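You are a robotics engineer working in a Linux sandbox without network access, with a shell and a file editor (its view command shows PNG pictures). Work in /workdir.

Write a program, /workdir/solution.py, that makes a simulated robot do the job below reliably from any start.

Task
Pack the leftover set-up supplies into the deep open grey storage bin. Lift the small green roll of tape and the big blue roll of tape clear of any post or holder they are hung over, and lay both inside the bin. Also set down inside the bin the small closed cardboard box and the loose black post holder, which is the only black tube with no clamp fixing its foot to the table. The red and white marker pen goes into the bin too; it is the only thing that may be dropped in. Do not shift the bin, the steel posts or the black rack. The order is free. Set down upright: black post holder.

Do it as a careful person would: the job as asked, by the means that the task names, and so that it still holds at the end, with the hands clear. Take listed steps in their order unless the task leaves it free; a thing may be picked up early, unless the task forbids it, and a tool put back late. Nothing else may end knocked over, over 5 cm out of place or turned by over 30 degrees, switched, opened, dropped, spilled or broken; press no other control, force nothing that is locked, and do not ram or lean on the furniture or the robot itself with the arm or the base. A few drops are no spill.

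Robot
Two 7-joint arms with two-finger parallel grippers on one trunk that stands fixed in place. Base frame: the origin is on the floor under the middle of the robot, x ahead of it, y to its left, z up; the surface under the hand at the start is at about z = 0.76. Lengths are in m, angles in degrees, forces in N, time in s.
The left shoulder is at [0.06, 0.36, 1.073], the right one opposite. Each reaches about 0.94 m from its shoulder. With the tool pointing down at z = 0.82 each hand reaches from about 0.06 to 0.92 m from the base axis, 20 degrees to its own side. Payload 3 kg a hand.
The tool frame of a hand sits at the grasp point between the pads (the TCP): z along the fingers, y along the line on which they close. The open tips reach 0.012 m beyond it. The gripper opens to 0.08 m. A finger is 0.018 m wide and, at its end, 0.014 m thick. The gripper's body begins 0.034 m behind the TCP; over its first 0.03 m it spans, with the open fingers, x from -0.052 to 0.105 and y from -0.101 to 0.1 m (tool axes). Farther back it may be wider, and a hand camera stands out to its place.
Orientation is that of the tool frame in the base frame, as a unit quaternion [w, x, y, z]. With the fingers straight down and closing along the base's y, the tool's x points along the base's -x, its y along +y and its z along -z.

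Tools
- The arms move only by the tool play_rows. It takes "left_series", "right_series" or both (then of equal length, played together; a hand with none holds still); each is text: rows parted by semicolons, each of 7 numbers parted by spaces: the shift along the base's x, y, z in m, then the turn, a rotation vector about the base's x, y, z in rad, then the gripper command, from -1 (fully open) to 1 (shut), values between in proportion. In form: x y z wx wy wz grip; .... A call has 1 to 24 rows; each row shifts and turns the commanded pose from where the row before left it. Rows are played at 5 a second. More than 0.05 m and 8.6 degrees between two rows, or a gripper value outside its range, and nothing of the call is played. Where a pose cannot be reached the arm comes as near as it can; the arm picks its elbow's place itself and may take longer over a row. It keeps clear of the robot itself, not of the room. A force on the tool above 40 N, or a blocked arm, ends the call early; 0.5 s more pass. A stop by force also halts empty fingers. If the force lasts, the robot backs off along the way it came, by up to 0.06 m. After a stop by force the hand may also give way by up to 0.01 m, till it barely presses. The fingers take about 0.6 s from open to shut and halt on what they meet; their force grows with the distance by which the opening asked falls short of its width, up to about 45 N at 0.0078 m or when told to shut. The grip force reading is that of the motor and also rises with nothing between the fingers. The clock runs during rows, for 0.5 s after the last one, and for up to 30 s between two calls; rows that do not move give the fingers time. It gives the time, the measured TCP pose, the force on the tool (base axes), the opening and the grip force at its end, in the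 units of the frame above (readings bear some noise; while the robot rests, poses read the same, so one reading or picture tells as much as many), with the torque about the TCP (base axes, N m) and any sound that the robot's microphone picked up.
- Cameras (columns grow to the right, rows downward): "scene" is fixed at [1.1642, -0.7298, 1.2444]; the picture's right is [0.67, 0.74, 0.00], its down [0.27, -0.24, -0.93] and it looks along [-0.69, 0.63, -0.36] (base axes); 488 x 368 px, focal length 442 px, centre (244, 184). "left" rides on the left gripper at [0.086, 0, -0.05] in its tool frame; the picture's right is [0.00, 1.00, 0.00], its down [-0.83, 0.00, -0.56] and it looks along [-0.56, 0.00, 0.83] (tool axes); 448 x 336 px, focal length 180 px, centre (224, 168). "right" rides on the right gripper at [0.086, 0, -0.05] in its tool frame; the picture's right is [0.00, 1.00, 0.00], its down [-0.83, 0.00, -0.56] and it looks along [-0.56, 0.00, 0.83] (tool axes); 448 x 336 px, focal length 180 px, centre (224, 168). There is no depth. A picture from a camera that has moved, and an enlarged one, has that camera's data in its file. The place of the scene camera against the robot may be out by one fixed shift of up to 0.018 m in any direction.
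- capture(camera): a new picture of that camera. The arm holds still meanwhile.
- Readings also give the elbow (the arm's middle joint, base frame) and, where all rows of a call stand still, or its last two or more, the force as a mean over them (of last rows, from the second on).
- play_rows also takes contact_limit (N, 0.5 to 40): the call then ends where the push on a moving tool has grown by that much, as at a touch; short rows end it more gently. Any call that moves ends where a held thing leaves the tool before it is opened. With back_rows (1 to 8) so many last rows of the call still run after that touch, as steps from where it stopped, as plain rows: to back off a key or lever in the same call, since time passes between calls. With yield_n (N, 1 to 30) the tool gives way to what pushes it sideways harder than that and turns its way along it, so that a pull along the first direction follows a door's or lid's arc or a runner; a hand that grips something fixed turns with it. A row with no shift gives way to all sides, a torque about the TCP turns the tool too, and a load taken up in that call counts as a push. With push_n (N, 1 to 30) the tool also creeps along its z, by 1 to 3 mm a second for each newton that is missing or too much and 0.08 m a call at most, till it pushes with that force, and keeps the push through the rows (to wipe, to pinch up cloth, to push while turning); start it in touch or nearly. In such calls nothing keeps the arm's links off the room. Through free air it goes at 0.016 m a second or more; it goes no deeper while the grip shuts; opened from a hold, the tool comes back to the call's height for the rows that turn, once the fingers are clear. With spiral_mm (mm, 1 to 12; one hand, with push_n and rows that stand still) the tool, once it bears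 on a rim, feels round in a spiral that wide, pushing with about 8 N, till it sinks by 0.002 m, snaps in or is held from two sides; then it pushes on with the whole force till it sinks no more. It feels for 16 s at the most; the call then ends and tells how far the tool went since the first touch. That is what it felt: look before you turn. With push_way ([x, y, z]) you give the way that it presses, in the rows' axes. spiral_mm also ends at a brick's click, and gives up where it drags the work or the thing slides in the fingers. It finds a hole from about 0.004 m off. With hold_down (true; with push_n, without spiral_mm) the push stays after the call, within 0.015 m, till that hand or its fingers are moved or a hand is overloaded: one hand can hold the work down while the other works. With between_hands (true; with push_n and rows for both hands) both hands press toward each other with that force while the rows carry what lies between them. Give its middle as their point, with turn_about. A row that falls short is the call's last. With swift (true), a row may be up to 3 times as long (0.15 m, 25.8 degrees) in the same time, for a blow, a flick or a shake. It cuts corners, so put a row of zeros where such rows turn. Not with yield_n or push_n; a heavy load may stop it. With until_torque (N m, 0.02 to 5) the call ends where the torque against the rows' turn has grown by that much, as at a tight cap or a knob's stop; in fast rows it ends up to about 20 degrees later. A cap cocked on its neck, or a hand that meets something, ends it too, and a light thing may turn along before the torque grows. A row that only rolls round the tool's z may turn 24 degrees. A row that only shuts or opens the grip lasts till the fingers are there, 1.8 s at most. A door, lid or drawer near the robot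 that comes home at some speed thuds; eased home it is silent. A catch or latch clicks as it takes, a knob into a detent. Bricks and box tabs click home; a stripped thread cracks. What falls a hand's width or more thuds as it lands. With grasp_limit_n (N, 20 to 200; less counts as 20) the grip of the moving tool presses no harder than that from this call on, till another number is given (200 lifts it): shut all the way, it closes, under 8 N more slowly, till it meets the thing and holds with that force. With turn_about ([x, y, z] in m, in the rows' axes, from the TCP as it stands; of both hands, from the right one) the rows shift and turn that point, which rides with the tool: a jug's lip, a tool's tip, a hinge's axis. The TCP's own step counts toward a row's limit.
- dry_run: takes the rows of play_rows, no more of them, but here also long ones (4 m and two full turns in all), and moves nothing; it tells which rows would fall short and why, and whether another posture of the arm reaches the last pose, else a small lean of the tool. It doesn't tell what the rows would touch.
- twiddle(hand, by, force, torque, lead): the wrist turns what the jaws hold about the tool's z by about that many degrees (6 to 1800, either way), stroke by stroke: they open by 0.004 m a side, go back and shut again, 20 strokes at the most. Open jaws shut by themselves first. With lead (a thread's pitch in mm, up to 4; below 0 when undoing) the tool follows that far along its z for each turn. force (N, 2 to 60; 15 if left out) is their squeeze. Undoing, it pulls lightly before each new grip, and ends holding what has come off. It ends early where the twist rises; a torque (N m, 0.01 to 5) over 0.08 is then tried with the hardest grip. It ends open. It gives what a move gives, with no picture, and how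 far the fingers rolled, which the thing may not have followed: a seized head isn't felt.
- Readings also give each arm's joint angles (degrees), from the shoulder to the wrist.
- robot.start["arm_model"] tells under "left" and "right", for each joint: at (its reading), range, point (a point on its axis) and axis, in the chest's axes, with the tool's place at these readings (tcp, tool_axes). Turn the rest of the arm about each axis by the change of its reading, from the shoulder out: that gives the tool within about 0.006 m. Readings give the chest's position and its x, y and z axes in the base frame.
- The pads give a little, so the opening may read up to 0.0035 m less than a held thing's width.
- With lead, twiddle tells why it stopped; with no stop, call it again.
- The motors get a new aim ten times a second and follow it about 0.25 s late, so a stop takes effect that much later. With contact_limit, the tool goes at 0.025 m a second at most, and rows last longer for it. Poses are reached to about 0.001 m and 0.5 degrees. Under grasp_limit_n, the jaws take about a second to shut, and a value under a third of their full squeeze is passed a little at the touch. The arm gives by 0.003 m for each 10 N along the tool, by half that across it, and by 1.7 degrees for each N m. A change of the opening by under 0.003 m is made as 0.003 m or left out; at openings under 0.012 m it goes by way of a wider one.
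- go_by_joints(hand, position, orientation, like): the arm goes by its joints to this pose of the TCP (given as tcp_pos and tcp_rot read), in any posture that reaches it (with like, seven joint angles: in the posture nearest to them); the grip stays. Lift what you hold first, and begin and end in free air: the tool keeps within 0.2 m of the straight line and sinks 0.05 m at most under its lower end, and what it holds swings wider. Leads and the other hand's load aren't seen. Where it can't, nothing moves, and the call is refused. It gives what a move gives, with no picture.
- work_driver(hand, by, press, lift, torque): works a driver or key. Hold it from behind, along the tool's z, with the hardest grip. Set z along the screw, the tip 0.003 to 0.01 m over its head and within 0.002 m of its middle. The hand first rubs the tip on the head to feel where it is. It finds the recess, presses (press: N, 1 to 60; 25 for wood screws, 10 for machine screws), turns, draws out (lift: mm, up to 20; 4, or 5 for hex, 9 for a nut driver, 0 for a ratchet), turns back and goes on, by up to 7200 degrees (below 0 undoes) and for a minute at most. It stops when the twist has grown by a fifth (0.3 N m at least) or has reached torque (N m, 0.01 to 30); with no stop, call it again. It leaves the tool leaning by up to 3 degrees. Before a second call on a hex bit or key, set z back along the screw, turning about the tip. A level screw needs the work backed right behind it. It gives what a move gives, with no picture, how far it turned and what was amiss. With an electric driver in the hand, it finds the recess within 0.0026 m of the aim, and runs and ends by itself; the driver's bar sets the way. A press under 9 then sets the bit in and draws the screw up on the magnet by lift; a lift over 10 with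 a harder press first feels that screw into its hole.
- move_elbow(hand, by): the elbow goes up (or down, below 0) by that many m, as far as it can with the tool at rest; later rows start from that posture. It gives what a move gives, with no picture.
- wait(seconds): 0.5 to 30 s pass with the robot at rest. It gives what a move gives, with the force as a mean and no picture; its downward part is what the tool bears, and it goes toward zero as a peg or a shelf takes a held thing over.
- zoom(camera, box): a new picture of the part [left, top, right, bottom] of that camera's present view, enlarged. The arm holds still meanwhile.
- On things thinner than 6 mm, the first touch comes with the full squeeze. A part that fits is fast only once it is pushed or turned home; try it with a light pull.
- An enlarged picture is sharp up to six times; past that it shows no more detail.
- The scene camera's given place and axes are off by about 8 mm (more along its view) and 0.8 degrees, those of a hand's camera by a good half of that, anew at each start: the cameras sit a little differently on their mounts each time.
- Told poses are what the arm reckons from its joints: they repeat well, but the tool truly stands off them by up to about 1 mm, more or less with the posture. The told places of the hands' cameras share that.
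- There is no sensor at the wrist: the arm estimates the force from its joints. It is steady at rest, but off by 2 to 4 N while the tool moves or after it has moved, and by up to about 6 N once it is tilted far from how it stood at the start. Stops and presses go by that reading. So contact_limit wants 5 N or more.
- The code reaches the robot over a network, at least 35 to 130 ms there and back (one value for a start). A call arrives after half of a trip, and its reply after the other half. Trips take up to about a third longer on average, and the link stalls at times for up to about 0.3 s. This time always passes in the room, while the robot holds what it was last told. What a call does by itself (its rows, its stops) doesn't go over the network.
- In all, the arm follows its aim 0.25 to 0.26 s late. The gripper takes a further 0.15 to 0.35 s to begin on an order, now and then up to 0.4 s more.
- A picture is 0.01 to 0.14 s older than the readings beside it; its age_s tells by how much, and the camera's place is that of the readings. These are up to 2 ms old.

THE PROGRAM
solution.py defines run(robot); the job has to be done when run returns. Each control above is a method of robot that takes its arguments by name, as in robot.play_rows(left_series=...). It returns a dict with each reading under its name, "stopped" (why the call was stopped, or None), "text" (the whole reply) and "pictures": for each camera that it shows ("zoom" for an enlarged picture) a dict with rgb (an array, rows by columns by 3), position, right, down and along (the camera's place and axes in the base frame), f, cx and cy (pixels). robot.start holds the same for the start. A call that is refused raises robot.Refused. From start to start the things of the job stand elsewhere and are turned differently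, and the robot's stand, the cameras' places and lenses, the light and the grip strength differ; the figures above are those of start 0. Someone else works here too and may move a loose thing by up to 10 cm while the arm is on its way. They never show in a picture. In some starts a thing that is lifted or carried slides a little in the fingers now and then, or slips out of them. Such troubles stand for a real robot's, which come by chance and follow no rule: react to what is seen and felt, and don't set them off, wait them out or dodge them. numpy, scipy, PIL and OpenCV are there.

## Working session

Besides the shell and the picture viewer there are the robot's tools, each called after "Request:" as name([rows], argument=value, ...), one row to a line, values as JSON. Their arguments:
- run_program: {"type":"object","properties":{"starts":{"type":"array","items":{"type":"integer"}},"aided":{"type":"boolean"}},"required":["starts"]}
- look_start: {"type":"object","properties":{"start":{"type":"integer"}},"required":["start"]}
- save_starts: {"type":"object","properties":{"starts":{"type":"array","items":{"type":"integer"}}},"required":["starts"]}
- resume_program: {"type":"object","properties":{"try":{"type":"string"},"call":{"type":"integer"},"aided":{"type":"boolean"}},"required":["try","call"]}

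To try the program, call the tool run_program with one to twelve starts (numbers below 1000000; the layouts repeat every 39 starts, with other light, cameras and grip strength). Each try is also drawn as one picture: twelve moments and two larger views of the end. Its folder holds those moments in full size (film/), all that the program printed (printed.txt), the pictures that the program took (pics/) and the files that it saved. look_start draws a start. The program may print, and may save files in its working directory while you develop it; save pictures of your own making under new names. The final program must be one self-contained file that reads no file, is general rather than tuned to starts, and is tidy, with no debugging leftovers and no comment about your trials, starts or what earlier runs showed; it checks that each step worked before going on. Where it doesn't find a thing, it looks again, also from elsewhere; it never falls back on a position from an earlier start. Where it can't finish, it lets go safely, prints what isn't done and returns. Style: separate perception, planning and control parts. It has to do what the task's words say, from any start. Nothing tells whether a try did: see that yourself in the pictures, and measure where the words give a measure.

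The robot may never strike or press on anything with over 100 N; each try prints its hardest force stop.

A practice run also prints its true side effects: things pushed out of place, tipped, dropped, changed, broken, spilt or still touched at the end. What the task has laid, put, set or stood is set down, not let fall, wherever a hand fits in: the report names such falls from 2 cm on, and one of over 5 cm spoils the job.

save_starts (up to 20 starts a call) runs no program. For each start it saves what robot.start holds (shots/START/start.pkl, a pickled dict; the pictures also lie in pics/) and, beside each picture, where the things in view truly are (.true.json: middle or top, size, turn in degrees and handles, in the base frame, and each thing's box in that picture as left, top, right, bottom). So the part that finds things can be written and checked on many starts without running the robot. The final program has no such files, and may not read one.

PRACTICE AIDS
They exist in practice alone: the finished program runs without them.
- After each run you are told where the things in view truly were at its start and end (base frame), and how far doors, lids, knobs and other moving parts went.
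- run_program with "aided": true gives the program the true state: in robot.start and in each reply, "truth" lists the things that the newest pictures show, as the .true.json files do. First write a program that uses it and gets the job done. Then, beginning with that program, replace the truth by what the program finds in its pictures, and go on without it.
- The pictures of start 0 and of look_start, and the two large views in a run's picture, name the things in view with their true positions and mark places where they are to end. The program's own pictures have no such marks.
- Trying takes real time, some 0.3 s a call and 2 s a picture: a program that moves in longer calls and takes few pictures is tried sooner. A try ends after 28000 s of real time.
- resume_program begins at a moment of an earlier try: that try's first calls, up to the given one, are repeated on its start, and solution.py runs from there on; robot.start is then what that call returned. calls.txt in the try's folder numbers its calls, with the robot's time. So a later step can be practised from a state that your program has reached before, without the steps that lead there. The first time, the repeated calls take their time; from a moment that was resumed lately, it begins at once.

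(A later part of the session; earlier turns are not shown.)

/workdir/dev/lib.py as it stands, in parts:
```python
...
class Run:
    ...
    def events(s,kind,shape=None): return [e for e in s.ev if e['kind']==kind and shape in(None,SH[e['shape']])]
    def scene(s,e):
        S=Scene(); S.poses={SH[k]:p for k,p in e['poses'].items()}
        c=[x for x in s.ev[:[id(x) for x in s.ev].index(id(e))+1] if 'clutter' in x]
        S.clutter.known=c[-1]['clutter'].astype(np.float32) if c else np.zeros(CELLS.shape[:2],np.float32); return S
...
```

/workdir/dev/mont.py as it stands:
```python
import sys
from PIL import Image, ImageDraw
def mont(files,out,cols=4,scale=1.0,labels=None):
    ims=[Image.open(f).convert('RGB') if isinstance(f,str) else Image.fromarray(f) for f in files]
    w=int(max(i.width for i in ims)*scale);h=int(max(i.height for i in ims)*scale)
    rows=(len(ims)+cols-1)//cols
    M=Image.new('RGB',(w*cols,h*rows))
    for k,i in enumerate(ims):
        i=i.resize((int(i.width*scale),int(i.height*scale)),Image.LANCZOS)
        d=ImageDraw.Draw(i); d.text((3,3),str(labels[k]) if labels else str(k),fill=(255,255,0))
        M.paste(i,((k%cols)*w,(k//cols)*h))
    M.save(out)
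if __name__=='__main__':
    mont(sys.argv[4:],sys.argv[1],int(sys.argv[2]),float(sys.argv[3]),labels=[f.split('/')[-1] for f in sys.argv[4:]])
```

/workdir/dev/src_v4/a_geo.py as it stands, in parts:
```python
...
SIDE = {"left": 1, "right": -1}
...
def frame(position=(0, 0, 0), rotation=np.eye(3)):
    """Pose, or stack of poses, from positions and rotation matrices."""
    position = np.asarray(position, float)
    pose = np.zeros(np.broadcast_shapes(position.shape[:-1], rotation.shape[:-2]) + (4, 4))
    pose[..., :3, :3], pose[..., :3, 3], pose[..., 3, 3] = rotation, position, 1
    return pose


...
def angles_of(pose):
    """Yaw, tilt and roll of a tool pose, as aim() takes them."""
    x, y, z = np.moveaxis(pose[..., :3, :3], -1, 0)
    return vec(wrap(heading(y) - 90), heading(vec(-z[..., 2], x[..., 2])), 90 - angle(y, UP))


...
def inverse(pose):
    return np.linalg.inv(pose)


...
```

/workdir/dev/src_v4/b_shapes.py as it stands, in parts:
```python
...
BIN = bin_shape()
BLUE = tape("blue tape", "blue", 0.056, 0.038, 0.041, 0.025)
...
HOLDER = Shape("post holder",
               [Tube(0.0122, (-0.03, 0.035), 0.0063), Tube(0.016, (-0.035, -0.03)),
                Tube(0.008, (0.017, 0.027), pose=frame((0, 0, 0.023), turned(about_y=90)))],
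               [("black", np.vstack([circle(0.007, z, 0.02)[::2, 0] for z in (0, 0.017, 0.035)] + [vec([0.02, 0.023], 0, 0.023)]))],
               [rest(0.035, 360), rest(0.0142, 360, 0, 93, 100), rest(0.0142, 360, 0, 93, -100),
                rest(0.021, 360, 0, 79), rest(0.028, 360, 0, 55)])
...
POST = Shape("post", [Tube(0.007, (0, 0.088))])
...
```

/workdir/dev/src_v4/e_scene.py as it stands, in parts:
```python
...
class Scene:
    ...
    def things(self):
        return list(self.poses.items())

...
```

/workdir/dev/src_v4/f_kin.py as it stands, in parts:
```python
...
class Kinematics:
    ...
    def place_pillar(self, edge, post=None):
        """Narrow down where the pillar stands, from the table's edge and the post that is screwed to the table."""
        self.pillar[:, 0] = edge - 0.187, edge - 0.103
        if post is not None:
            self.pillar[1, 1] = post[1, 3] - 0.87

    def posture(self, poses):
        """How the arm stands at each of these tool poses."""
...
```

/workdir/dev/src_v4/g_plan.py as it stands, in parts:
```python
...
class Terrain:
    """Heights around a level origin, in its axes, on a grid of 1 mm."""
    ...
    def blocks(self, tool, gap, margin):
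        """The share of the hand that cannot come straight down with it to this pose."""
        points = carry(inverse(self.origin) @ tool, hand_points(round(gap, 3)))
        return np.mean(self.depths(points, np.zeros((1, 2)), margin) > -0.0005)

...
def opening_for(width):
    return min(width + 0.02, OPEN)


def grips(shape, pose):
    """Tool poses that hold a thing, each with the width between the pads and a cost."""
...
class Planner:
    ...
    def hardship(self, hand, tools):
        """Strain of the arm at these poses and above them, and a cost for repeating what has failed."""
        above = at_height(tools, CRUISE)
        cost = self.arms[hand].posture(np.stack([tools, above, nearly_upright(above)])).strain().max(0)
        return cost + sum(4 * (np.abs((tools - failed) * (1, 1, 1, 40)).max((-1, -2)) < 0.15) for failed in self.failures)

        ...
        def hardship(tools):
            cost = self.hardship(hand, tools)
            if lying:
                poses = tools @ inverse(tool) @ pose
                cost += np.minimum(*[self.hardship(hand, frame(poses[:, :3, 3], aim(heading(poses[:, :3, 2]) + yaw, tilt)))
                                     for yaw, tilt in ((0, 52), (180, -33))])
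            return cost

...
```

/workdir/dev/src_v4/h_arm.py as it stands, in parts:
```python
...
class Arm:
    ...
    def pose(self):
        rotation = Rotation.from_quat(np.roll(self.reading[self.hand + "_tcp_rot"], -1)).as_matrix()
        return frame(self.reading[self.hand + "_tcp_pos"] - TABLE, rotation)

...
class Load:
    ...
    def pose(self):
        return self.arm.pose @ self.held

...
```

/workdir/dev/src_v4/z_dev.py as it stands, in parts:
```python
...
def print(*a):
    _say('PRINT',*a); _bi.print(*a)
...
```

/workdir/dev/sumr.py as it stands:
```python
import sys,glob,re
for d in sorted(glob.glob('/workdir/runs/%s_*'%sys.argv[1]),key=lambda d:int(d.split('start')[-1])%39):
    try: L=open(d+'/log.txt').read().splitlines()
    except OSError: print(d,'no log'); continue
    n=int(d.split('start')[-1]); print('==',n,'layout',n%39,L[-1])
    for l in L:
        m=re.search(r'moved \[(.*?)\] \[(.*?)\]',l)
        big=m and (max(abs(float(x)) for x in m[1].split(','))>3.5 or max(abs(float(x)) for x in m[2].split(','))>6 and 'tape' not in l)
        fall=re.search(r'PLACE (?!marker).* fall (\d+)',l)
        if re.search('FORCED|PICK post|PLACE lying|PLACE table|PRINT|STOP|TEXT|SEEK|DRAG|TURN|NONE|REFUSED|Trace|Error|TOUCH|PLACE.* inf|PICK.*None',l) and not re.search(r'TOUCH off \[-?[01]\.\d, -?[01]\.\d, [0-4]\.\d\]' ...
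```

Request:
run_program(starts=[119,122,123,124,126,127,128,129], aided=true)

```text
start 119: the program ran to its end; ended at 739 s after 337 calls; force stops 0; side effects: deck holder tipped; picture: runs/022_start119/film.png
truly, at the start (base frame, m): masking tape middle [0.67, 0.133, 0.772], turned -90.0 degrees; parts bin top [0.624, -0.08, 0.764], turned 28.0 degrees; short screw box middle [0.729, -0.347, 0.785], turned 152.0 degrees; insulating tape middle [0.81, 0.335, 0.784], turned -90.0 degrees; tall post holder middle [0.665, 0.15, 0.795], turned -90.0 degrees; marker pen middle [0.556, 0.289, 0.769], turned 77.0 degrees; parts bin middle [0.624, -0.08, 0.822], turned 28.0 degrees; upper mirror knob middle [0.817, 0.118, 0.862], turned to 0.0 degrees (shut 0.0, open 120.0); lower mirror knob middle [0.841, 0.142, 0.828], turned to 0.0 degrees (shut 0.0, open 120.0); short optical post middle [0.81, 0.29, 0.791], turned -90.0 degrees; long optical post middle [0.81, 0.329, 0.803], turned -90.0 degrees; beam shutter middle [0.86, -0.342, 0.865], slid to 0.0 (shut 0.0, open 0.025); waveplate lever middle [0.864, -0.079, 0.854], turned to -0.0 degrees (shut 0.0, open 46.0); post rack middle [0.81, 0.27, 0.773], turned -90.0 degrees; filter wheel middle [0.884, -0.268, 0.845], turned to 0.0 degrees (shut 0.0, open 270.0)
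truly, at the end (base frame, m): masking tape middle [0.67, 0.133, 0.772], turned -90.0 degrees; parts bin top [0.624, -0.08, 0.764], turned 28.0 degrees; short screw box middle [0.729, -0.347, 0.785], turned 152.0 degrees; insulating tape middle [0.81, 0.335, 0.784], turned -90.0 degrees; tall post holder middle [0.636, 0.21, 0.774], turned -158.0 degrees; marker pen middle [0.556, 0.289, 0.769], turned 77.0 degrees; parts bin middle [0.624, -0.08, 0.822], turned 28.0 degrees
truly, parts that move: upper mirror knob turns from 0 (shut) to 120 (open) degrees: 0 at the start, 0 to 0 on the way, 0 at the end; lower mirror knob turns from 0 (shut) to 120 (open) degrees: 0 at the start, 0 to 0 on the way, 0 at the end; beam shutter slides from 0 (shut) to 25 (open) mm: 0 at the start, 0 to 0 on the way, 0 at the end; waveplate lever turns from 0 (shut) to 46 (open) degrees: -0 at the start, -0 to -0 on the way, -0 at the end; filter wheel turns from 0 (shut) to 270 (open) degrees: 0 at the start, 0 to 0 on the way, 0 at the end
post holder: forced: the held thing left the tool
post holder: it cannot be set down there as it is held
post holder: it cannot be set down there as it is held
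post holder: it cannot be set down there as it is held
post holder: it cannot be set down there as it is held
post holder: it cannot be set down there as it is held
post holder: it cannot be set down there as it is held
post holder: it cannot be set down there as it is held
post holder: it cannot be set down there as it is held
post holder: it is no longer where it was
post holder: it is no longer where it was
post holder: it cannot be set down there as it is held
post holder: it cannot be set down there as it is held
post holder: it is no longer where it was
Not done: green tape, post holder, blue tape, box, marker pen

start 122: the program ran to its end; ended at 193 s after 97 calls; force stops 0; side effects: none; picture: runs/022_start122/film.png
truly, at the start (base frame, m): masking tape middle [0.62, 0.133, 0.772], turned -90.0 degrees; parts bin top [0.609, -0.143, 0.764], turned -175.0 degrees; short screw box middle [0.57, -0.392, 0.785], turned -169.0 degrees; insulating tape middle [0.76, 0.335, 0.784], turned -90.0 degrees; tall post holder middle [0.615, 0.15, 0.795], turned -90.0 degrees; marker pen middle [0.573, 0.311, 0.769], turned -76.0 degrees; parts bin middle [0.609, -0.143, 0.822], turned -175.0 degrees; upper mirror knob middle [0.767, 0.118, 0.862], turned to 0.0 degrees (shut 0.0, open 120.0); waveplate lever middle [0.814, -0.079, 0.854], turned to -0.0 degrees (shut 0.0, open 46.0); beam shutter middle [0.81, -0.342, 0.865], slid to 0.0 (shut 0.0, open 0.025); filter wheel middle [0.834, -0.268, 0.845], turned to 0.0 degrees (shut 0.0, open 270.0)
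truly, at the end (base frame, m): masking tape middle [0.62, 0.133, 0.772], turned -90.0 degrees; parts bin top [0.609, -0.143, 0.764], turned -175.0 degrees; short screw box middle [0.57, -0.392, 0.785], turned -169.0 degrees; insulating tape middle [0.76, 0.335, 0.784], turned -90.0 degrees; tall post holder middle [0.649, -0.072, 0.799], turned -164.0 degrees; marker pen middle [0.573, 0.311, 0.769], turned -76.0 degrees; parts bin middle [0.609, -0.143, 0.823], turned -175.0 degrees
truly, parts that move: upper mirror knob turns from 0 (shut) to 120 (open) degrees: 0 at the start, 0 to 0 on the way, 0 at the end; waveplate lever turns from 0 (shut) to 46 (open) degrees: -0 at the start, -0 to -0 on the way, -0 at the end; beam shutter slides from 0 (shut) to 25 (open) mm: 0 at the start, 0 to 0 on the way, 0 at the end; filter wheel turns from 0 (shut) to 270 (open) degrees: 0 at the start, 0 to 0 on the way, 0 at the end; lower mirror knob turns from 0 (shut) to 120 (open) degrees: 0 at the start, 0 to 0 on the way, 0 at the end; laser key switch turns from 0 (shut) to 90 (open) degrees: 0 at the start, 0 to 0 on the way, 0 at the end
post holder: it has slipped out of the fingers
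Not done: green tape, blue tape, box, marker pen

start 123: the program ran to its end; ended at 212 s after 100 calls; force stops 0; side effects: deck holder tipped; deck holder was dropped, not set down; picture: runs/022_start123/film.png
truly, at the start (base frame, m): masking tape middle [0.62, 0.133, 0.772], turned -90.0 degrees; parts bin top [0.565, -0.082, 0.764], turned -88.0 degrees; short screw box middle [0.523, -0.415, 0.785], turned -129.0 degrees; insulating tape middle [0.76, 0.335, 0.784], turned -90.0 degrees; tall post holder middle [0.615, 0.15, 0.795], turned -90.0 degrees; marker pen middle [0.661, 0.266, 0.769], turned 47.0 degrees; parts bin middle [0.565, -0.082, 0.822], turned -88.0 degrees; upper mirror knob middle [0.767, 0.118, 0.862], turned to 0.0 degrees (shut 0.0, open 120.0); lower mirror knob middle [0.791, 0.142, 0.828], turned to 0.0 degrees (shut 0.0, open 120.0); hex key middle [0.735, -0.19, 0.762], turned -90.0 degrees; waveplate lever middle [0.814, -0.079, 0.854], turned to -0.0 degrees (shut 0.0, open 46.0); beam shutter middle [0.81, -0.342, 0.865], slid to 0.0 (shut 0.0, open 0.025); long optical post middle [0.76, 0.329, 0.803], turned -90.0 degrees; short optical post middle [0.76, 0.29, 0.791], turned -90.0 degrees; filter wheel middle [0.834, -0.268, 0.845], turned to 0.0 degrees (shut 0.0, open 270.0); cured mirror middle [0.733, -0.05, 0.768], turned -98.0 degrees
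truly, at the end (base frame, m): masking tape middle [0.62, 0.132, 0.772], turned -90.0 degrees; parts bin top [0.565, -0.082, 0.764], turned -88.0 degrees; short screw box middle [0.523, -0.415, 0.785], turned -129.0 degrees; insulating tape middle [0.76, 0.335, 0.784], turned -90.0 degrees; tall post holder middle [0.649, 0.124, 0.79], turned -85.0 degrees; marker pen middle [0.661, 0.266, 0.769], turned 47.0 degrees; parts bin middle [0.565, -0.082, 0.822], turned -88.0 degrees
truly, parts that move: upper mirror knob turns from 0 (shut) to 120 (open) degrees: 0 at the start, 0 to 0 on the way, 0 at the end; lower mirror knob turns from 0 (shut) to 120 (open) degrees: 0 at the start, 0 to 0 on the way, 0 at the end; waveplate lever turns from 0 (shut) to 46 (open) degrees: -0 at the start, -0 to -0 on the way, -0 at the end; beam shutter slides from 0 (shut) to 25 (open) mm: 0 at the start, 0 to 0 on the way, 0 at the end; filter wheel turns from 0 (shut) to 270 (open) degrees: 0 at the start, 0 to 0 on the way, 0 at the end
post holder: forced: the held thing left the tool
Not done: green tape, post holder, blue tape, box, marker pen

start 124: the program ran to its end; ended at 181 s after 104 calls; force stops 0; side effects: deck holder tipped; deck holder was dropped, not set down; picture: runs/022_start124/film.png
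truly, at the start (base frame, m): masking tape middle [0.57, 0.183, 0.772], turned -90.0 degrees; parts bin top [0.507, -0.043, 0.764], turned -112.0 degrees; short screw box middle [0.538, -0.358, 0.785], turned -90.0 degrees; insulating tape middle [0.71, 0.385, 0.784], turned -90.0 degrees; tall post holder middle [0.566, 0.2, 0.795], turned -90.0 degrees; marker pen middle [0.435, 0.583, 0.769], turned 53.0 degrees; parts bin middle [0.507, -0.043, 0.822], turned -112.0 degrees; upper mirror knob middle [0.717, 0.168, 0.862], turned to 0.0 degrees (shut 0.0, open 120.0); beam shutter middle [0.76, -0.292, 0.865], slid to 0.0 (shut 0.0, open 0.025); waveplate lever middle [0.764, -0.029, 0.854], turned to -0.0 degrees (shut 0.0, open 46.0); filter wheel middle [0.784, -0.218, 0.845], turned to 0.0 degrees (shut 0.0, open 270.0); hex key middle [0.685, -0.14, 0.762], turned -90.0 degrees
truly, at the end (base frame, m): masking tape middle [0.57, 0.183, 0.772], turned -90.0 degrees; parts bin top [0.507, -0.043, 0.764], turned -112.0 degrees; short screw box middle [0.538, -0.358, 0.785], turned -90.0 degrees; insulating tape middle [0.71, 0.385, 0.784], turned -90.0 degrees; tall post holder middle [0.478, 0.086, 0.774], turned -22.0 degrees; marker pen middle [0.435, 0.583, 0.769], turned 53.0 degrees; parts bin middle [0.507, -0.043, 0.822], turned -112.0 degrees
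truly, parts that move: upper mirror knob turns from 0 (shut) to 120 (open) degrees: 0 at the start, 0 to 0 on the way, 0 at the end; beam shutter slides from 0 (shut) to 25 (open) mm: 0 at the start, 0 to 0 on the way, 0 at the end; waveplate lever turns from 0 (shut) to 46 (open) degrees: -0 at the start, -0 to -0 on the way, -0 at the end; filter wheel turns from 0 (shut) to 270 (open) degrees: 0 at the start, 0 to 0 on the way, 0 at the end; lower mirror knob turns from 0 (shut) to 120 (open) degrees: 0 at the start, 0 to 0 on the way, 0 at the end; laser key switch turns from 0 (shut) to 90 (open) degrees: 0 at the start, 0 to 0 on the way, 0 at the end; emission button slides from 0 (shut) to 4 (open) mm: -0 at the start, -0 to -0 on the way, -0 at the end; pump laser shutter slides from 0 (shut) to 40 (open) mm: 40 at the start, 40 to 40 on the way, 40 at the end
post holder: forced: the held thing left the tool
Not done: green tape, post holder, blue tape, box, marker pen

start 126: the program ran to its end; ended at 227 s after 100 calls; force stops 0; side effects: deck holder tipped; deck holder was dropped, not set down; picture: runs/022_start126/film.png
truly, at the start (base frame, m): masking tape middle [0.62, 0.133, 0.772], turned -90.0 degrees; parts bin top [0.521, -0.064, 0.764], turned -7.0 degrees; short screw box middle [0.638, -0.42, 0.785], turned -88.0 degrees; insulating tape middle [0.76, 0.335, 0.784], turned -90.0 degrees; tall post holder middle [0.615, 0.15, 0.795], turned -90.0 degrees; marker pen middle [0.542, 0.381, 0.769], turned -147.0 degrees; parts bin middle [0.521, -0.064, 0.822], turned -7.0 degrees; long optical post middle [0.76, 0.329, 0.803], turned -90.0 degrees; short optical post middle [0.76, 0.29, 0.791], turned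 -90.0 degrees; upper mirror knob middle [0.767, 0.118, 0.862], turned to 0.0 degrees (shut 0.0, open 120.0); beam shutter middle [0.81, -0.342, 0.865], slid to 0.0 (shut 0.0, open 0.025); post rack middle [0.76, 0.27, 0.773], turned -90.0 degrees; filter wheel middle [0.834, -0.268, 0.845], turned to 0.0 degrees (shut 0.0, open 270.0); waveplate lever middle [0.814, -0.078, 0.854], turned to -0.0 degrees (shut 0.0, open 46.0); lower mirror knob middle [0.791, 0.142, 0.828], turned to 0.0 degrees (shut 0.0, open 120.0); lid middle [0.77, 0.56, 0.81], turned -90.0 degrees
truly, at the end (base frame, m): masking tape middle [0.62, 0.133, 0.772], turned -90.0 degrees; parts bin top [0.521, -0.064, 0.764], turned -7.0 degrees; short screw box middle [0.638, -0.42, 0.785], turned -88.0 degrees; insulating tape middle [0.76, 0.335, 0.784], turned -90.0 degrees; tall post holder middle [0.651, 0.134, 0.789], turned -90.0 degrees; marker pen middle [0.542, 0.381, 0.769], turned -147.0 degrees; parts bin middle [0.521, -0.064, 0.822], turned -7.0 degrees
truly, parts that move: upper mirror knob turns from 0 (shut) to 120 (open) degrees: 0 at the start, 0 to 0 on the way, 0 at the end; beam shutter slides from 0 (shut) to 25 (open) mm: 0 at the start, 0 to 0 on the way, 0 at the end; filter wheel turns from 0 (shut) to 270 (open) degrees: 0 at the start, 0 to 0 on the way, 0 at the end; waveplate lever turns from 0 (shut) to 46 (open) degrees: -0 at the start, -0 to -0 on the way, -0 at the end; lower mirror knob turns from 0 (shut) to 120 (open) degrees: 0 at the start, 0 to 0 on the way, 0 at the end
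post holder: forced: the held thing left the tool
Not done: green tape, post holder, blue tape, box, marker pen

start 127: the program ran to its end; ended at 213 s after 104 calls; force stops 0; side effects: deck holder tipped; deck holder was dropped, not set down; picture: runs/022_start127/film.png
truly, at the start (base frame, m): masking tape middle [0.62, 0.183, 0.772], turned -90.0 degrees; parts bin top [0.578, -0.107, 0.764], turned 17.0 degrees; short screw box middle [0.634, -0.309, 0.785], turned -70.0 degrees; insulating tape middle [0.76, 0.385, 0.784], turned -90.0 degrees; tall post holder middle [0.616, 0.2, 0.795], turned -90.0 degrees; marker pen middle [0.584, 0.492, 0.769], turned 8.0 degrees; parts bin middle [0.578, -0.107, 0.822], turned 17.0 degrees; beam shutter middle [0.81, -0.292, 0.865], slid to 0.0 (shut 0.0, open 0.025); waveplate lever middle [0.814, -0.029, 0.854], turned to -0.0 degrees (shut 0.0, open 46.0); hex key middle [0.735, -0.14, 0.762], turned -90.0 degrees; upper mirror knob middle [0.767, 0.168, 0.862], turned to 0.0 degrees (shut 0.0, open 120.0); filter wheel middle [0.834, -0.218, 0.845], turned to 0.0 degrees (shut 0.0, open 270.0); cured mirror middle [0.733, 0.0, 0.768], turned -98.0 degrees; long optical post middle [0.76, 0.379, 0.803], turned -90.0 degrees; lower mirror knob middle [0.791, 0.192, 0.828], turned to 0.0 degrees (shut 0.0, open 120.0); short optical post middle [0.76, 0.34, 0.791], turned -90.0 degrees
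truly, at the end (base frame, m): masking tape middle [0.62, 0.183, 0.772], turned -90.0 degrees; parts bin top [0.578, -0.107, 0.764], turned 17.0 degrees; short screw box middle [0.634, -0.309, 0.785], turned -70.0 degrees; insulating tape middle [0.76, 0.385, 0.784], turned -90.0 degrees; tall post holder middle [0.613, -0.053, 0.778], turned 94.0 degrees; marker pen middle [0.584, 0.492, 0.769], turned 8.0 degrees; parts bin middle [0.578, -0.107, 0.823], turned 17.0 degrees
truly, parts that move: beam shutter slides from 0 (shut) to 25 (open) mm: 0 at the start, 0 to 0 on the way, 0 at the end; waveplate lever turns from 0 (shut) to 46 (open) degrees: -0 at the start, -0 to -0 on the way, -0 at the end; upper mirror knob turns from 0 (shut) to 120 (open) degrees: 0 at the start, 0 to 0 on the way, 0 at the end; filter wheel turns from 0 (shut) to 270 (open) degrees: 0 at the start, 0 to 0 on the way, 0 at the end; lower mirror knob turns from 0 (shut) to 120 (open) degrees: 0 at the start, 0 to 0 on the way, 0 at the end
post holder: forced: the held thing left the tool
Not done: green tape, post holder, blue tape, box, marker pen

start 128: the program ran to its end; ended at 190 s after 92 calls; force stops 0; side effects: deck holder tipped; deck holder was dropped, not set down; picture: runs/022_start128/film.png
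truly, at the start (base frame, m): masking tape middle [0.67, 0.083, 0.772], turned -90.0 degrees; parts bin top [0.602, -0.127, 0.764], turned 109.0 degrees; short screw box middle [0.589, -0.344, 0.785], turned 11.0 degrees; insulating tape middle [0.81, 0.285, 0.784], turned -90.0 degrees; tall post holder middle [0.665, 0.1, 0.795], turned -90.0 degrees; marker pen middle [0.57, 0.424, 0.769], turned -106.0 degrees; parts bin middle [0.602, -0.127, 0.822], turned 109.0 degrees; beam shutter middle [0.86, -0.392, 0.865], slid to 0.0 (shut 0.0, open 0.025); filter wheel middle [0.884, -0.318, 0.845], turned to 0.0 degrees (shut 0.0, open 270.0)
truly, at the end (base frame, m): masking tape middle [0.67, 0.083, 0.772], turned -90.0 degrees; parts bin top [0.602, -0.127, 0.764], turned 109.0 degrees; short screw box middle [0.589, -0.344, 0.785], turned 11.0 degrees; insulating tape middle [0.81, 0.285, 0.784], turned -90.0 degrees; tall post holder middle [0.699, 0.077, 0.79], turned -76.0 degrees; marker pen middle [0.57, 0.424, 0.769], turned -106.0 degrees; parts bin middle [0.602, -0.127, 0.822], turned 109.0 degrees
truly, parts that move: beam shutter slides from 0 (shut) to 25 (open) mm: 0 at the start, 0 to 0 on the way, 0 at the end; filter wheel turns from 0 (shut) to 270 (open) degrees: 0 at the start, 0 to 0 on the way, 0 at the end; upper mirror knob turns from 0 (shut) to 120 (open) degrees: 0 at the start, 0 to 0 on the way, 0 at the end; lower mirror knob turns from 0 (shut) to 120 (open) degrees: 0 at the start, 0 to 0 on the way, 0 at the end; waveplate lever turns from 0 (shut) to 46 (open) degrees: -0 at the start, -0 to -0 on the way, -0 at the end
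post holder: forced: the held thing left the tool
Not done: green tape, post holder, blue tape, box, marker pen

start 129: the program ran to its end; ended at 189 s after 89 calls; force stops 0; side effects: deck holder tipped; deck holder was dropped, not set down; picture: runs/022_start129/film.png
truly, at the start (base frame, m): masking tape middle [0.67, 0.133, 0.772], turned -90.0 degrees; parts bin top [0.646, -0.128, 0.764], turned -173.0 degrees; short screw box middle [0.75, -0.445, 0.785], turned 133.0 degrees; insulating tape middle [0.81, 0.335, 0.784], turned -90.0 degrees; tall post holder middle [0.665, 0.15, 0.795], turned -90.0 degrees; marker pen middle [0.64, 0.457, 0.769], turned 69.0 degrees; parts bin middle [0.646, -0.128, 0.822], turned -173.0 degrees; long optical post middle [0.81, 0.329, 0.803], turned -90.0 degrees; upper mirror knob middle [0.817, 0.118, 0.862], turned to 0.0 degrees (shut 0.0, open 120.0); short optical post middle [0.81, 0.29, 0.791], turned -90.0 degrees; post rack middle [0.81, 0.27, 0.773], turned -90.0 degrees; lower mirror knob middle [0.841, 0.142, 0.828], turned to 0.0 degrees (shut 0.0, open 120.0)
truly, at the end (base frame, m): masking tape middle [0.671, 0.133, 0.772], turned -90.0 degrees; parts bin top [0.646, -0.128, 0.764], turned -173.0 degrees; short screw box middle [0.75, -0.445, 0.785], turned 133.0 degrees; insulating tape middle [0.81, 0.335, 0.784], turned -90.0 degrees; tall post holder middle [0.688, 0.125, 0.789], turned -42.0 degrees; marker pen middle [0.64, 0.457, 0.769], turned 69.0 degrees; parts bin middle [0.646, -0.128, 0.822], turned -173.0 degrees
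truly, parts that move: upper mirror knob turns from 0 (shut) to 120 (open) degrees: 0 at the start, 0 to 0 on the way, 0 at the end; lower mirror knob turns from 0 (shut) to 120 (open) degrees: 0 at the start, 0 to 0 on the way, 0 at the end; waveplate lever turns from 0 (shut) to 46 (open) degrees: -0 at the start, -0 to -0 on the way, -0 at the end; filter wheel turns from 0 (shut) to 270 (open) degrees: 0 at the start, 0 to 0 on the way, 0 at the end; beam shutter slides from 0 (shut) to 25 (open) mm: 0 at the start, 0 to 0 on the way, 0 at the end
post holder: forced: the held thing left the tool
Not done: green tape, post holder, blue tape, box, marker pen
```

```bash
cd /workdir/dev; python sumr.py 022 | cut -c1-165 | head -150
```

```text
== 119 layout 2 [337 739s 232c] end
   [ 53  97s  32c] PICK post holder left 1.3  [0.667, 0.151, 0.061] [-88.0, 20.0, 0.0]
   [ 66 122s  34c] FORCED DROP post holder rise at [0.659, 0.151, 0.186] bin [0.14, 0.187]
   [ 67 124s  34c] TEXT , 0.0, 1.0]] heard: thud [31.7, -33.3, -4.0, 107.3, -2.1, 105.9, 27.8]
   [ 69 126s  34c] PRINT post holder: forced: the held thing left the tool
   [ 79 141s  66c]    SEEK post holder [21, 22, 23] 0.94 [0.709, -0.074, 0.044] err [-29.2, -161.5, 14.6] yaw 26.3 tilt 73/116
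   [ 92 188s 101c]    SEEK post holder [24, 25, 26] 0.90 [0.729, 0.084, 0.021] err [-1.9, 1.8, -4.5] yaw -132.6 tilt 72/116
   [ 92 188s 101c] PICK post holder None inf cramped
   [ 92 188s 102c] TURN post holder None inf True
   [104 236s 105c] PICK post holder left 44.7 cramped [0.728, 0.084, 0.031] [159.0, -7.0, 0.0]
   [104 236s 106c] TURN post holder None inf True
   [119 265s 109c] PLACE post holder inf
   [119 265s 109c] PRINT post holder: it cannot be set down there as it is held
   [120 267s 109c] PLACE table post holder inf
   [120 267s 109c] PRINT post holder: it cannot be set down there as it is held
   [121 268s 109c] PLACE lying table post holder 5.3 tool [0.216, 0.297, 0.02] [-150.0, 20.0, 0.0] rest [0.22, 0.3, 0.016] fall -0
   [140 302s 115c] PICK post holder left 33.2  [0.673, 0.285, 0.017] [-122.0, -0.0, 0.0]
   [157 337s 119c] PLACE post holder inf
   [157 337s 119c] PRINT post holder: it cannot be set down there as it is held
   [158 340s 119c] PLACE table post holder inf
   [158 340s 119c] PRINT post holder: it cannot be set down there as it is held
   [159 341s 119c] PLACE lying table post holder 5.2 tool [0.216, 0.297, 0.021] [-150.0, 4.0, 0.0] rest [0.22, 0.3, 0.016] fall -0
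   [165 353s 120c] STOP play_rows stopped in row 14 (left hand): the force on the tool changed by as much as was asked; the commanded pose now l [-1.4, 0.3, 1.7]
   [178 373s 124c] PICK post holder left 33.2  [0.674, 0.285, 0.017] [-120.0, 0.0, 0.0]
   [195 408s 128c] PLACE post holder inf
   [195 408s 128c] PRINT post holder: it cannot be set down there as it is held
   [196 411s 128c] PLACE table post holder inf
   [196 411s 128c] PRINT post holder: it cannot be set down there as it is held
   [197 412s 128c] PLACE lying table post holder 5.2 tool [0.216, 0.297, 0.021] [-150.0, 4.0, -0.0] rest [0.22, 0.3, 0.016] fall 0
   [203 424s 129c] STOP play_rows stopped in row 14 (left hand): the force on the tool changed by as much as was asked; the commanded pose now l [-1.9, 0.0, 1.5]
   [216 444s 165c]    SEEK post holder [48, 49, 50] 0.97 [0.667, 0.296, 0.014] err [0.5, 0.1, 1.2] yaw 117.4 tilt 87/93
   [216 444s 166c] PICK post holder left 33.2  [0.665, 0.292, 0.019] [58.0, 8.0, 0.0]
   [231 500s 170c]    in_hand post holder 53 1.10/1.08 moved [-5.0, 1.6, 2.4] [3.0, -2.0, 0.0] gap 0.0243 err [2.1, 4.8, -2.4] yaw 119.0 tilt 89/93
   [231 500s 170c] PLACE post holder inf
   [231 500s 170c] PRINT post holder: it cannot be set down there as it is held
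   [232 502s 170c] PLACE table post holder inf
   [232 502s 170c] PRINT post holder: it cannot be set down there as it is held
   [233 503s 170c] PLACE lying table post holder 5.2 tool [0.213, 0.299, 0.024] [0.0, 7.0, -0.0] rest [0.22, 0.3, 0.016] fall -0
   [251 533s 185c]    SEEK post holder [55, 56, 57] 1.02 [0.67, 0.284, 0.014] err [-2.0, -0.5, 1.2] yaw 179.7 tilt 87/93
   [251 533s 186c] PICK post holder left 33.2  [0.665, 0.281, 0.019] [28.0, 8.0, 0.0]
   [260 566s 189c] PRINT post holder: it is no longer where it was
   [271 584s 193c] PICK post holder left 33.2  [0.666, 0.283, 0.019] [26.0, 10.0, 0.0]
   [278 602s 194c] PRINT post holder: it is no longer where it was
   [288 619s 199c] PICK post holder left 33.2  [0.667, 0.283, 0.018] [25.0, 11.0, 0.0]
   [305 655s 202c]    in_hand post holder 69 1.05/1.04 moved [-4.8, -0.5, 2.4] [0.0, -4.0, 1.0] gap 0.0243 err [3.2, 3.2, -3.5] yaw 174.5 tilt 88/93
   [305 655s 202c] PLACE post holder inf
   [305 655s 202c] PRINT post holder: it cannot be set down there as it is held
   [306 657s 202c] PLACE table post holder inf
   [306 657s 202c] PRINT post holder: it cannot be set down there as it is held
   [307 658s 203c] PLACE lying table post holder 5.2 tool [0.213, 0.299, 0.024] [0.0, 9.0, -0.0] rest [0.22, 0.3, 0.016] fall 0
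   [325 688s 230c]    SEEK post holder [71, 72, 73] 1.00 [0.672, 0.286, 0.014] err [-0.4, 0.7, 1.2] yaw 175.8 tilt 87/93
   [325 688s 231c] PICK post holder left 33.2  [0.668, 0.284, 0.019] [25.0, 8.0, 0.0]
   [332 730s 232c] PRINT post holder: it is no longer where it was
   [337 739s 232c] PRINT Not done: green tape, post holder, blue tape, box, marker pen
== 122 layout 5 [ 97 193s  67c] end
   [ 54  95s  33c] PICK post holder left 1.0  [0.617, 0.149, 0.061] [-103.0, 12.0, 0.0]
   [ 73 127s  35c]    in_hand post holder 21 1.14/1.15 moved [-0.6, -0.4, 1.7] [-36.0, -2.0, 175.0] gap 0.0389 err [-11.7, 2.0, -1.4] yaw 168.8 tilt 1/1
   [ 79 138s  36c] FORCED DROP post holder down at [0.647, -0.067, 0.089] bin [-0.044, -0.07]
   [ 82 142s  36c]    TOUCH off [-0.0, -0.0, 87.3] F [-1.0, 0.0, -0.3] gap 0.0
   [ 83 144s  36c] PRINT post holder: it has slipped out of the fingers
   [ 94 158s  66c]    SEEK post holder [23, 24, 25] 1.12 [0.646, -0.064, 0.038] err [-2.2, 3.0, -1.6] yaw -10.4 tilt 3/0
   [ 97 193s  67c] PRINT Not done: green tape, blue tape, box, marker pen
== 123 layout 6 [100 212s  69c] end
   [ 54 100s  33c] PICK post holder left 1.0  [0.617, 0.148, 0.061] [-103.0, 12.0, 0.0]
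   [ 71 135s  34c] FORCED DROP post holder rise at [0.61, 0.15, 0.151] bin [-0.23, 0.057]
   [ 72 136s  34c] TEXT , 0.0, 1.0]] heard: thud [31.6, -33.2, -3.9, 107.1, -2.0, 106.1, 27.5]
   [ 74 139s  34c] PRINT post holder: forced: the held thing left the tool
   [ 89 162s  66c]    SEEK post holder [21, 22, 23] 1.10 [0.644, 0.121, 0.032] err [-0.8, -1.5, -1.2] yaw 18.3 tilt 57/57
   [ 89 162s  67c] PICK post holder None inf cramped
   [ 89 162s  67c] TURN post holder None inf True
   [ 97 204s  69c] PICK post holder None inf cramped
   [ 97 204s  69c] TURN post holder None inf True
   [100 212s  69c] PRINT Not done: green tape, post holder, blue tape, box, marker pen
== 124 layout 7 [104 181s  50c] end
   [ 56  94s  33c] PICK post holder left 1.0  [0.566, 0.2, 0.061] [-103.0, 12.0, 0.0]
   [ 75 124s  35c]    in_hand post holder 21 1.16/1.16 moved [-2.0, 0.9, 1.1] [33.0, -0.0, -162.0] gap 0.0391 err [-11.1, 1.9, -1.9] yaw 153.5 tilt 1/0
   [ 76 127s  35c] FORCED DROP post holder travel at [0.522, 0.135, 0.203] bin [-0.17, -0.052]
   [ 77 128s  35c] TEXT , 0.0, 1.0]] heard: thud [31.8, -33.3, -4.0, 107.3, -2.3, 105.9, 27.9]
   [ 79 131s  35c] PRINT post holder: forced: the held thing left the tool
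   [ 93 152s  46c]    SEEK post holder [22, 23, 24] 1.06 [0.48, 0.092, 0.014] err [0.1, 0.6, 1.2] yaw 179.5 tilt 87/93
   [ 93 152s  46c] PICK post holder None inf cramped
   [ 93 152s  46c] TURN post holder None inf True
   [101 172s  50c] PICK post holder None inf cramped
   [101 172s  50c] TURN post holder None inf True
   [104 181s  50c] PRINT Not done: green tape, post holder, blue tape, box, marker pen
== 126 layout 9 [100 227s 103c] end
   [ 55  97s  34c] PICK post holder left 1.0  [0.617, 0.149, 0.061] [-102.0, 12.0, 0.0]
   [ 72 129s  35c] FORCED DROP post holder rise at [0.61, 0.151, 0.134] bin [0.06, 0.223]
   [ 73 130s  35c] TEXT , 0.0, 1.0]] heard: thud [31.8, -33.2, -4.0, 107.2, -2.3, 106.0, 27.8]
   [ 75 133s  35c] PRINT post holder: forced: the held thing left the tool
   [ 90 154s  70c]    SEEK post holder [21, 22, 23] 0.94 [0.655, 0.131, 0.029] err [4.6, -3.7, -5.7] yaw -46.6 tilt 76/55
   [ 90 154s  71c] PICK post holder None inf cramped
   [ 90 154s  71c] TURN post holder None inf True
   [ 97 193s 102c]    SEEK post holder [24, 25, 26] 1.15 [0.648, 0.133, 0.033] err [-0.1, -0.5, 0.1] yaw 13.9 tilt 56/55
   [ 97 193s 103c] PICK post holder None inf cramped
   [ 97 193s 103c] TURN post holder None inf True
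   [100 227s 103c] PRINT Not done: green tape, post holder, blue tape, box, marker pen
== 127 layout 10 [104 213s  77c] end
   [ 57 103s  34c] PICK post holder left 1.0  [0.618, 0.2, 0.061] [-91.0, 12.0, 0.0]
   [ 71 129s  36c]    in_hand post holder 21 1.15/1.15 moved [-2.3, 0.6, 0.7] [35.0, -0.0, -172.0] gap 0.0387 err [-10.6, -1.4, -0.9] yaw 174.4 tilt 1/0
   [ 72 133s  36c] FORCED DROP post holder travel at [0.587, 0.024, 0.203] bin [0.046, 0.123]
   [ 73 134s  36c] TEXT , 0.0, 1.0]] heard: thud [31.5, -33.2, -3.8, 107.2, -2.1, 106.0, 27.6]
   [ 75 137s  36c] PRINT post holder: forced: the held thing left the tool
   [ 85 150s  69c]    SEEK post holder [22, 23, 24] 1.01 [0.609, -0.053, 0.018] err [1.6, 0.7, -1.2] yaw -179.3 tilt 86/93
   [ 93 190s  73c] PICK post holder None inf cramped
   [ 93 190s  73c] TURN post holder None inf True
   [101 203s  77c] PICK post holder None inf cramped
   [101 203s  77c] TURN post holder None inf True
   [104 213s  77c] PRINT Not done: green tape, post holder, blue tape, box, marker pen
== 128 layout 11 [ 92 190s  71c] end
   [ 51  93s  33c] PICK post holder left 1.3  [0.667, 0.098, 0.061] [73.0, 12.0, 0.0]
   [ 68 126s  35c] FORCED DROP post holder rise at [0.66, 0.1, 0.152] bin [0.196, -0.131]
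   [ 69 127s  35c] TEXT , 0.0, 1.0]] heard: thud [30.5, -33.2, -3.2, 107.3, -1.9, 105.8, 27.4]
   [ 71 130s  35c] PRINT post holder: forced: the held thing left the tool
   [ 81 143s  68c]    SEEK post holder [21, 22, 23] 1.08 [0.694, 0.074, 0.033] err [-1.1, -0.9, -0.3] yaw 16.2 tilt 55/56
   [ 81 143s  68c] PICK post holder None inf cramped
   [ 81 143s  68c] TURN post holder None inf True
   [ 89 183s  71c] PICK post holder None inf cramped
   [ 89 183s  71c] TURN post holder None inf True
   [ 92 190s  71c] PRINT Not done: green tape, post holder, blue tape, box, marker pen
== 129 layout 12 [ 89 189s  71c] end
   [ 54 101s  34c] PICK post holder left 1.0  [0.666, 0.148, 0.061] [-101.0, 12.0, 0.0]
   [ 66 124s  35c] FORCED DROP post holder rise at [0.659, 0.15, 0.134] bin [-0.045, -0.274]
   [ 67 125s  35c] TEXT , 0.0, 1.0]] heard: thud [31.6, -33.3, -3.8, 107.3, -2.3, 105.9, 27.7]
   [ 69 128s  35c] PRINT post holder: forced: the held thing left the tool
   [ 79 142s  67c]    SEEK post holder [21, 22, 23] 1.06 [0.684, 0.12, 0.03] err [-2.1, -6.3, -3.6] yaw -83.7 tilt 65/64
   [ 79 142s  68c] PICK post holder None inf cramped
   [ 79 142s  68c] TURN post holder None inf True
   [ 86 180s  70c] PICK post holder None inf cramped
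   [ 86 180s  70c] TURN post holder None inf True
   [ 89 189s  71c] PRINT Not done: green tape, post holder, blue tape, box, marker pen
```

```bash
cd /workdir/dev; cat q5.py; cat > q6.py <<'EOF'
from lib import *
for n in sys.argv[1:]:
    R=Run(n); 
    for e in R.events('pick',HOLDER)[1:3]:
        S=R.scene(e); S.clutter.edge=S.poses[BLUE][0,3]-.16
        for K in R.K.values(): K.place_pillar(S.clutter.edge,S.poses.get(POST))
        P=Planner(S,R.K); pose=S.poses[HOLDER]
        print(n,'pose',pose[:3,3].round(3),'axis',pose[:3,2].round(2),'knob',pose[:3,0].round(2),'in bin',(inverse(S.poses[BIN])@pose)[:3,3].round(3))
        tools,w,c=grips(HOLDER,pose); origin=frame(pose[:3,3]*(1,1,0))
        known,others=Terrain(origin,S.things()),Terrain(origin,S.things(),S.clutter,HOLDER)
        bare=Terrain(origin,S.things(),None,HOLDER)
        for t,cc in zip(tools,c):
            g=opening_for(.0244); po=[R.K[h].posture(t) for h in SIDE]
            print('  ',angles_of(t).round(),'c %.1f'%cc,'hard',[round(float(P.hardship(h,t)),1) for h in SIDE],'low',[round(float(p.low),2) for p in po],'tw',[int(p.twist) for p in po],'known %.3f'%known.blocks(t,g,.002),'bare %.3f'%bare.blocks(t,g,.002),'others %.3f'%others.blocks(t,g,.004))
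        break
EOF
python q6.py 022_start124 022_start123 022_start127
```

```text
from lib import *
R=Run('017_start93')
for e in R.events('pick',HOLDER)[1:4]:
    S=R.scene(e); S.clutter.edge=0.41
    for k in R.K.values(): k.place_pillar(.41,S.poses.get(POST))
    P=Planner(S,R.K); t0=time.time(); pose=S.poses[HOLDER]
    pk=P.pick(HOLDER); print('pick',pk.hand,round(pk.cost,1),pk.cramped,pk.width,pk.tool is not None and angles_of(pk.tool).round(),'%.0fs'%(time.time()-t0))
    if pk.hand:
        for ly in (False,True):
            pl=P.placing(pk.hand,HOLDER,pose,pk.tool,pk.width,ly).on_table(.41)
            print('  ',ly,round(pl.cost,1),pl.tool is not None and (pl.tool[:3,3].round(3),angles_of(pl.tool).round(),pl.opening),'%.0fs'%(time.time()-t0))
022_start124 pose [0.48  0.092 0.014] axis [-0.93  0.37 -0.05] knob [-0.38 -0.91  0.17] in bin [-0.114 -0.074  0.014]
   [158.  55.   0.] c 0.0 hard [inf, 5.5] low [0.15, 0.11] tw [164, 94] known 0.052 bare 0.048 others 0.065
   [158.  49.   0.] c 0.3 hard [inf, 3.9] low [0.16, 0.12] tw [163, 90] known 0.048 bare 0.046 others 0.063
   [158.  36.   0.] c 9.7 hard [inf, 0.9] low [0.18, 0.14] tw [156, 77] known 0.043 bare 0.043 others 0.058
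   [158.  23.   0.] c 9.0 hard [inf, 0.0] low [0.18, 0.15] tw [28, 61] known 0.030 bare 0.030 others 0.054
   [158.   8.   0.] c 8.2 hard [inf, 0.0] low [0.15, 0.16] tw [10, 34] known 0.030 bare 0.030 others 0.040
   [158.  -9.   0.] c 8.6 hard [0.0, 0.0] low [0.18, 0.17] tw [2, 2] known 0.029 bare 0.029 others 0.038
   [158. -24.   0.] c 9.3 hard [0.0, 0.0] low [0.18, 0.17] tw [4, 17] known 0.031 bare 0.031 others 0.042
   [158. -30.   0.] c 9.7 hard [0.0, 0.0] low [0.18, 0.17] tw [5, 22] known 0.032 bare 0.032 others 0.044
   [-22.  49.   0.] c 10.6 hard [0.0, 0.0] low [0.16, 0.15] tw [6, 36] known 0.054 bare 0.054 others 0.075
   [-22.  43.   0.] c 10.3 hard [0.0, 0.0] low [0.17, 0.16] tw [5, 32] known 0.046 bare 0.046 others 0.066
   [-22.  30.   0.] c 9.7 hard [0.0, 0.0] low [0.18, 0.17] tw [5, 22] known 0.038 bare 0.038 others 0.057
   [-22.  17.   0.] c 9.0 hard [0.0, 0.0] low [0.18, 0.17] tw [4, 9] known 0.033 bare 0.033 others 0.051
   [-22.   2.   0.] c 8.2 hard [0.4, 0.0] low [0.17, 0.17] tw [0, 14] known 0.031 bare 0.031 others 0.045
   [-22. -15.   0.] c 8.6 hard [inf, 1.0] low [0.18, 0.16] tw [5, 47] known 0.032 bare 0.032 others 0.050
   [-22. -30.   0.] c 1.2 hard [inf, inf] low [0.18, 0.14] tw [119, 70] known 0.044 bare 0.044 others 0.065
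   [-22. -36.   0.] c 0.9 hard [inf, inf] low [0.18, 0.14] tw [156, 77] known 0.044 bare 0.044 others 0.063
022_start123 pose [0.644 0.121 0.032] axis [ 0.68 -0.49  0.54] knob [ 0.72  0.31 -0.62] in bin [-0.2    0.09   0.032]
   [-35.  19.   0.] c 0.0 hard [0.0, 0.7] low [0.2, 0.18] tw [4, 11] known 0.014 bare 0.012 others 0.014
   [-35.  13.   0.] c 0.3 hard [0.0, 0.4] low [0.19, 0.18] tw [3, 3] known 0.014 bare 0.013 others 0.014
   [-35.   0.   0.] c 9.7 hard [0.0, 0.0] low [0.18, 0.18] tw [0, 14] known 0.012 bare 0.012 others 0.015
   [-35. -13.   0.] c 9.0 hard [1.0, 0.5] low [0.16, 0.17] tw [11, 33] known 0.014 bare 0.014 others 0.016
   [-35. -28.   0.] c 8.2 hard [0.9, inf] low [0.19, 0.15] tw [19, 56] known 0.010 bare 0.010 others 0.012
   [-35. -45.   0.] c 8.6 hard [inf, inf] low [0.16, 0.12] tw [145, 78] known 0.012 bare 0.012 others 0.014
   [-35. -60.   0.] c 9.3 hard [inf, inf] low [0.15, 0.08] tw [157, 94] known 0.046 bare 0.046 others 0.048
   [-35. -66.   0.] c 9.7 hard [inf, inf] low [0.14, 0.06] tw [158, 99] known 0.051 bare 0.051 others 0.053
   [145.  85.   0.] c 10.6 hard [inf, inf] low [0.08, -0.0] tw [160, 112] known 0.110 bare 0.110 others 0.122
   [145.  79.   0.] c 10.3 hard [inf, inf] low [0.1, 0.02] tw [160, 108] known 0.073 bare 0.073 others 0.083
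   [145.  66.   0.] c 9.7 hard [inf, inf] low [0.14, 0.06] tw [158, 99] known 0.029 bare 0.029 others 0.033
   [145.  53.   0.] c 9.0 hard [inf, inf] low [0.16, 0.1] tw [154, 88] known 0.018 bare 0.018 others 0.020
   [145.  38.   0.] c 8.2 hard [inf, 1.2] low [0.15, 0.13] tw [90, 69] known 0.010 bare 0.010 others 0.013
   [145.  21.   0.] c 8.6 hard [inf, 0.0] low [0.17, 0.16] tw [11, 45] known 0.014 bare 0.014 others 0.017
   [145.   6.   0.] c 1.2 hard [1.2, 0.0] low [0.17, 0.18] tw [3, 23] known 0.012 bare 0.012 others 0.015
   [145.  -0.   0.] c 0.9 hard [0.8, 0.0] low [0.18, 0.18] tw [0, 14] known 0.012 bare 0.012 others 0.014
022_start127 pose [ 0.609 -0.052  0.017] axis [ 0.06 -1.   -0.08] knob [ 0.96  0.08 -0.27] in bin [0.044 0.043 0.017]
   [-86.  56.   0.] c 0.0 hard [inf, 2.0] low [0.13, 0.14] tw [34, 90] known 0.060 bare 0.057 others 0.079
   [-86.  50.   0.] c 0.3 hard [inf, 1.3] low [0.15, 0.15] tw [31, 86] known 0.057 bare 0.056 others 0.075
   [-86.  37.   0.] c 9.7 hard [0.9, 0.2] low [0.17, 0.16] tw [24, 72] known 0.049 bare 0.049 others 0.064
   [-86.  24.   0.] c 9.0 hard [0.0, 0.2] low [0.18, 0.16] tw [18, 51] known 0.049 bare 0.049 others 0.068
   [-86.   9.   0.] c 8.2 hard [0.0, 1.0] low [0.18, 0.16] tw [9, 20] known 0.042 bare 0.042 others 0.061
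   [-86.  -8.   0.] c 8.6 hard [0.0, inf] low [0.16, 0.17] tw [10, 10] known 0.042 bare 0.042 others 0.062
   [-86. -23.   0.] c 9.3 hard [1.1, inf] low [0.13, 0.17] tw [43, 27] known 0.059 bare 0.059 others 0.090
   [-86. -29.   0.] c 9.7 hard [1.9, inf] low [0.12, 0.16] tw [56, 32] known 0.057 bare 0.057 others 0.082
   [94. 48.  0.] c 10.6 hard [4.8, 0.5] low [0.11, 0.14] tw [88, 46] known 0.081 bare 0.081 others 0.118
   [94. 42.  0.] c 10.3 hard [3.7, 0.0] low [0.12, 0.15] tw [80, 42] known 0.082 bare 0.082 others 0.112
   [94. 29.  0.] c 9.7 hard [1.9, 0.0] low [0.12, 0.16] tw [56, 32] known 0.074 bare 0.074 others 0.105
   [94. 16.  0.] c 9.0 hard [inf, 0.0] low [0.14, 0.17] tw [26, 20] known 0.082 bare 0.082 others 0.110
   [94.  1.  0.] c 8.2 hard [inf, 0.0] low [0.17, 0.17] tw [0, 0] known 0.045 bare 0.045 others 0.059
   [ 94. -16.   0.] c 8.6 hard [inf, 0.0] low [0.18, 0.16] tw [13, 35] known 0.036 bare 0.036 others 0.054
   [ 94. -31.   0.] c 1.2 hard [inf, 0.0] low [0.18, 0.16] tw [21, 63] known 0.046 bare 0.046 others 0.064
   [ 94. -37.   0.] c 0.9 hard [inf, 0.2] low [0.17, 0.16] tw [24, 72] known 0.058 bare 0.058 others 0.073
```

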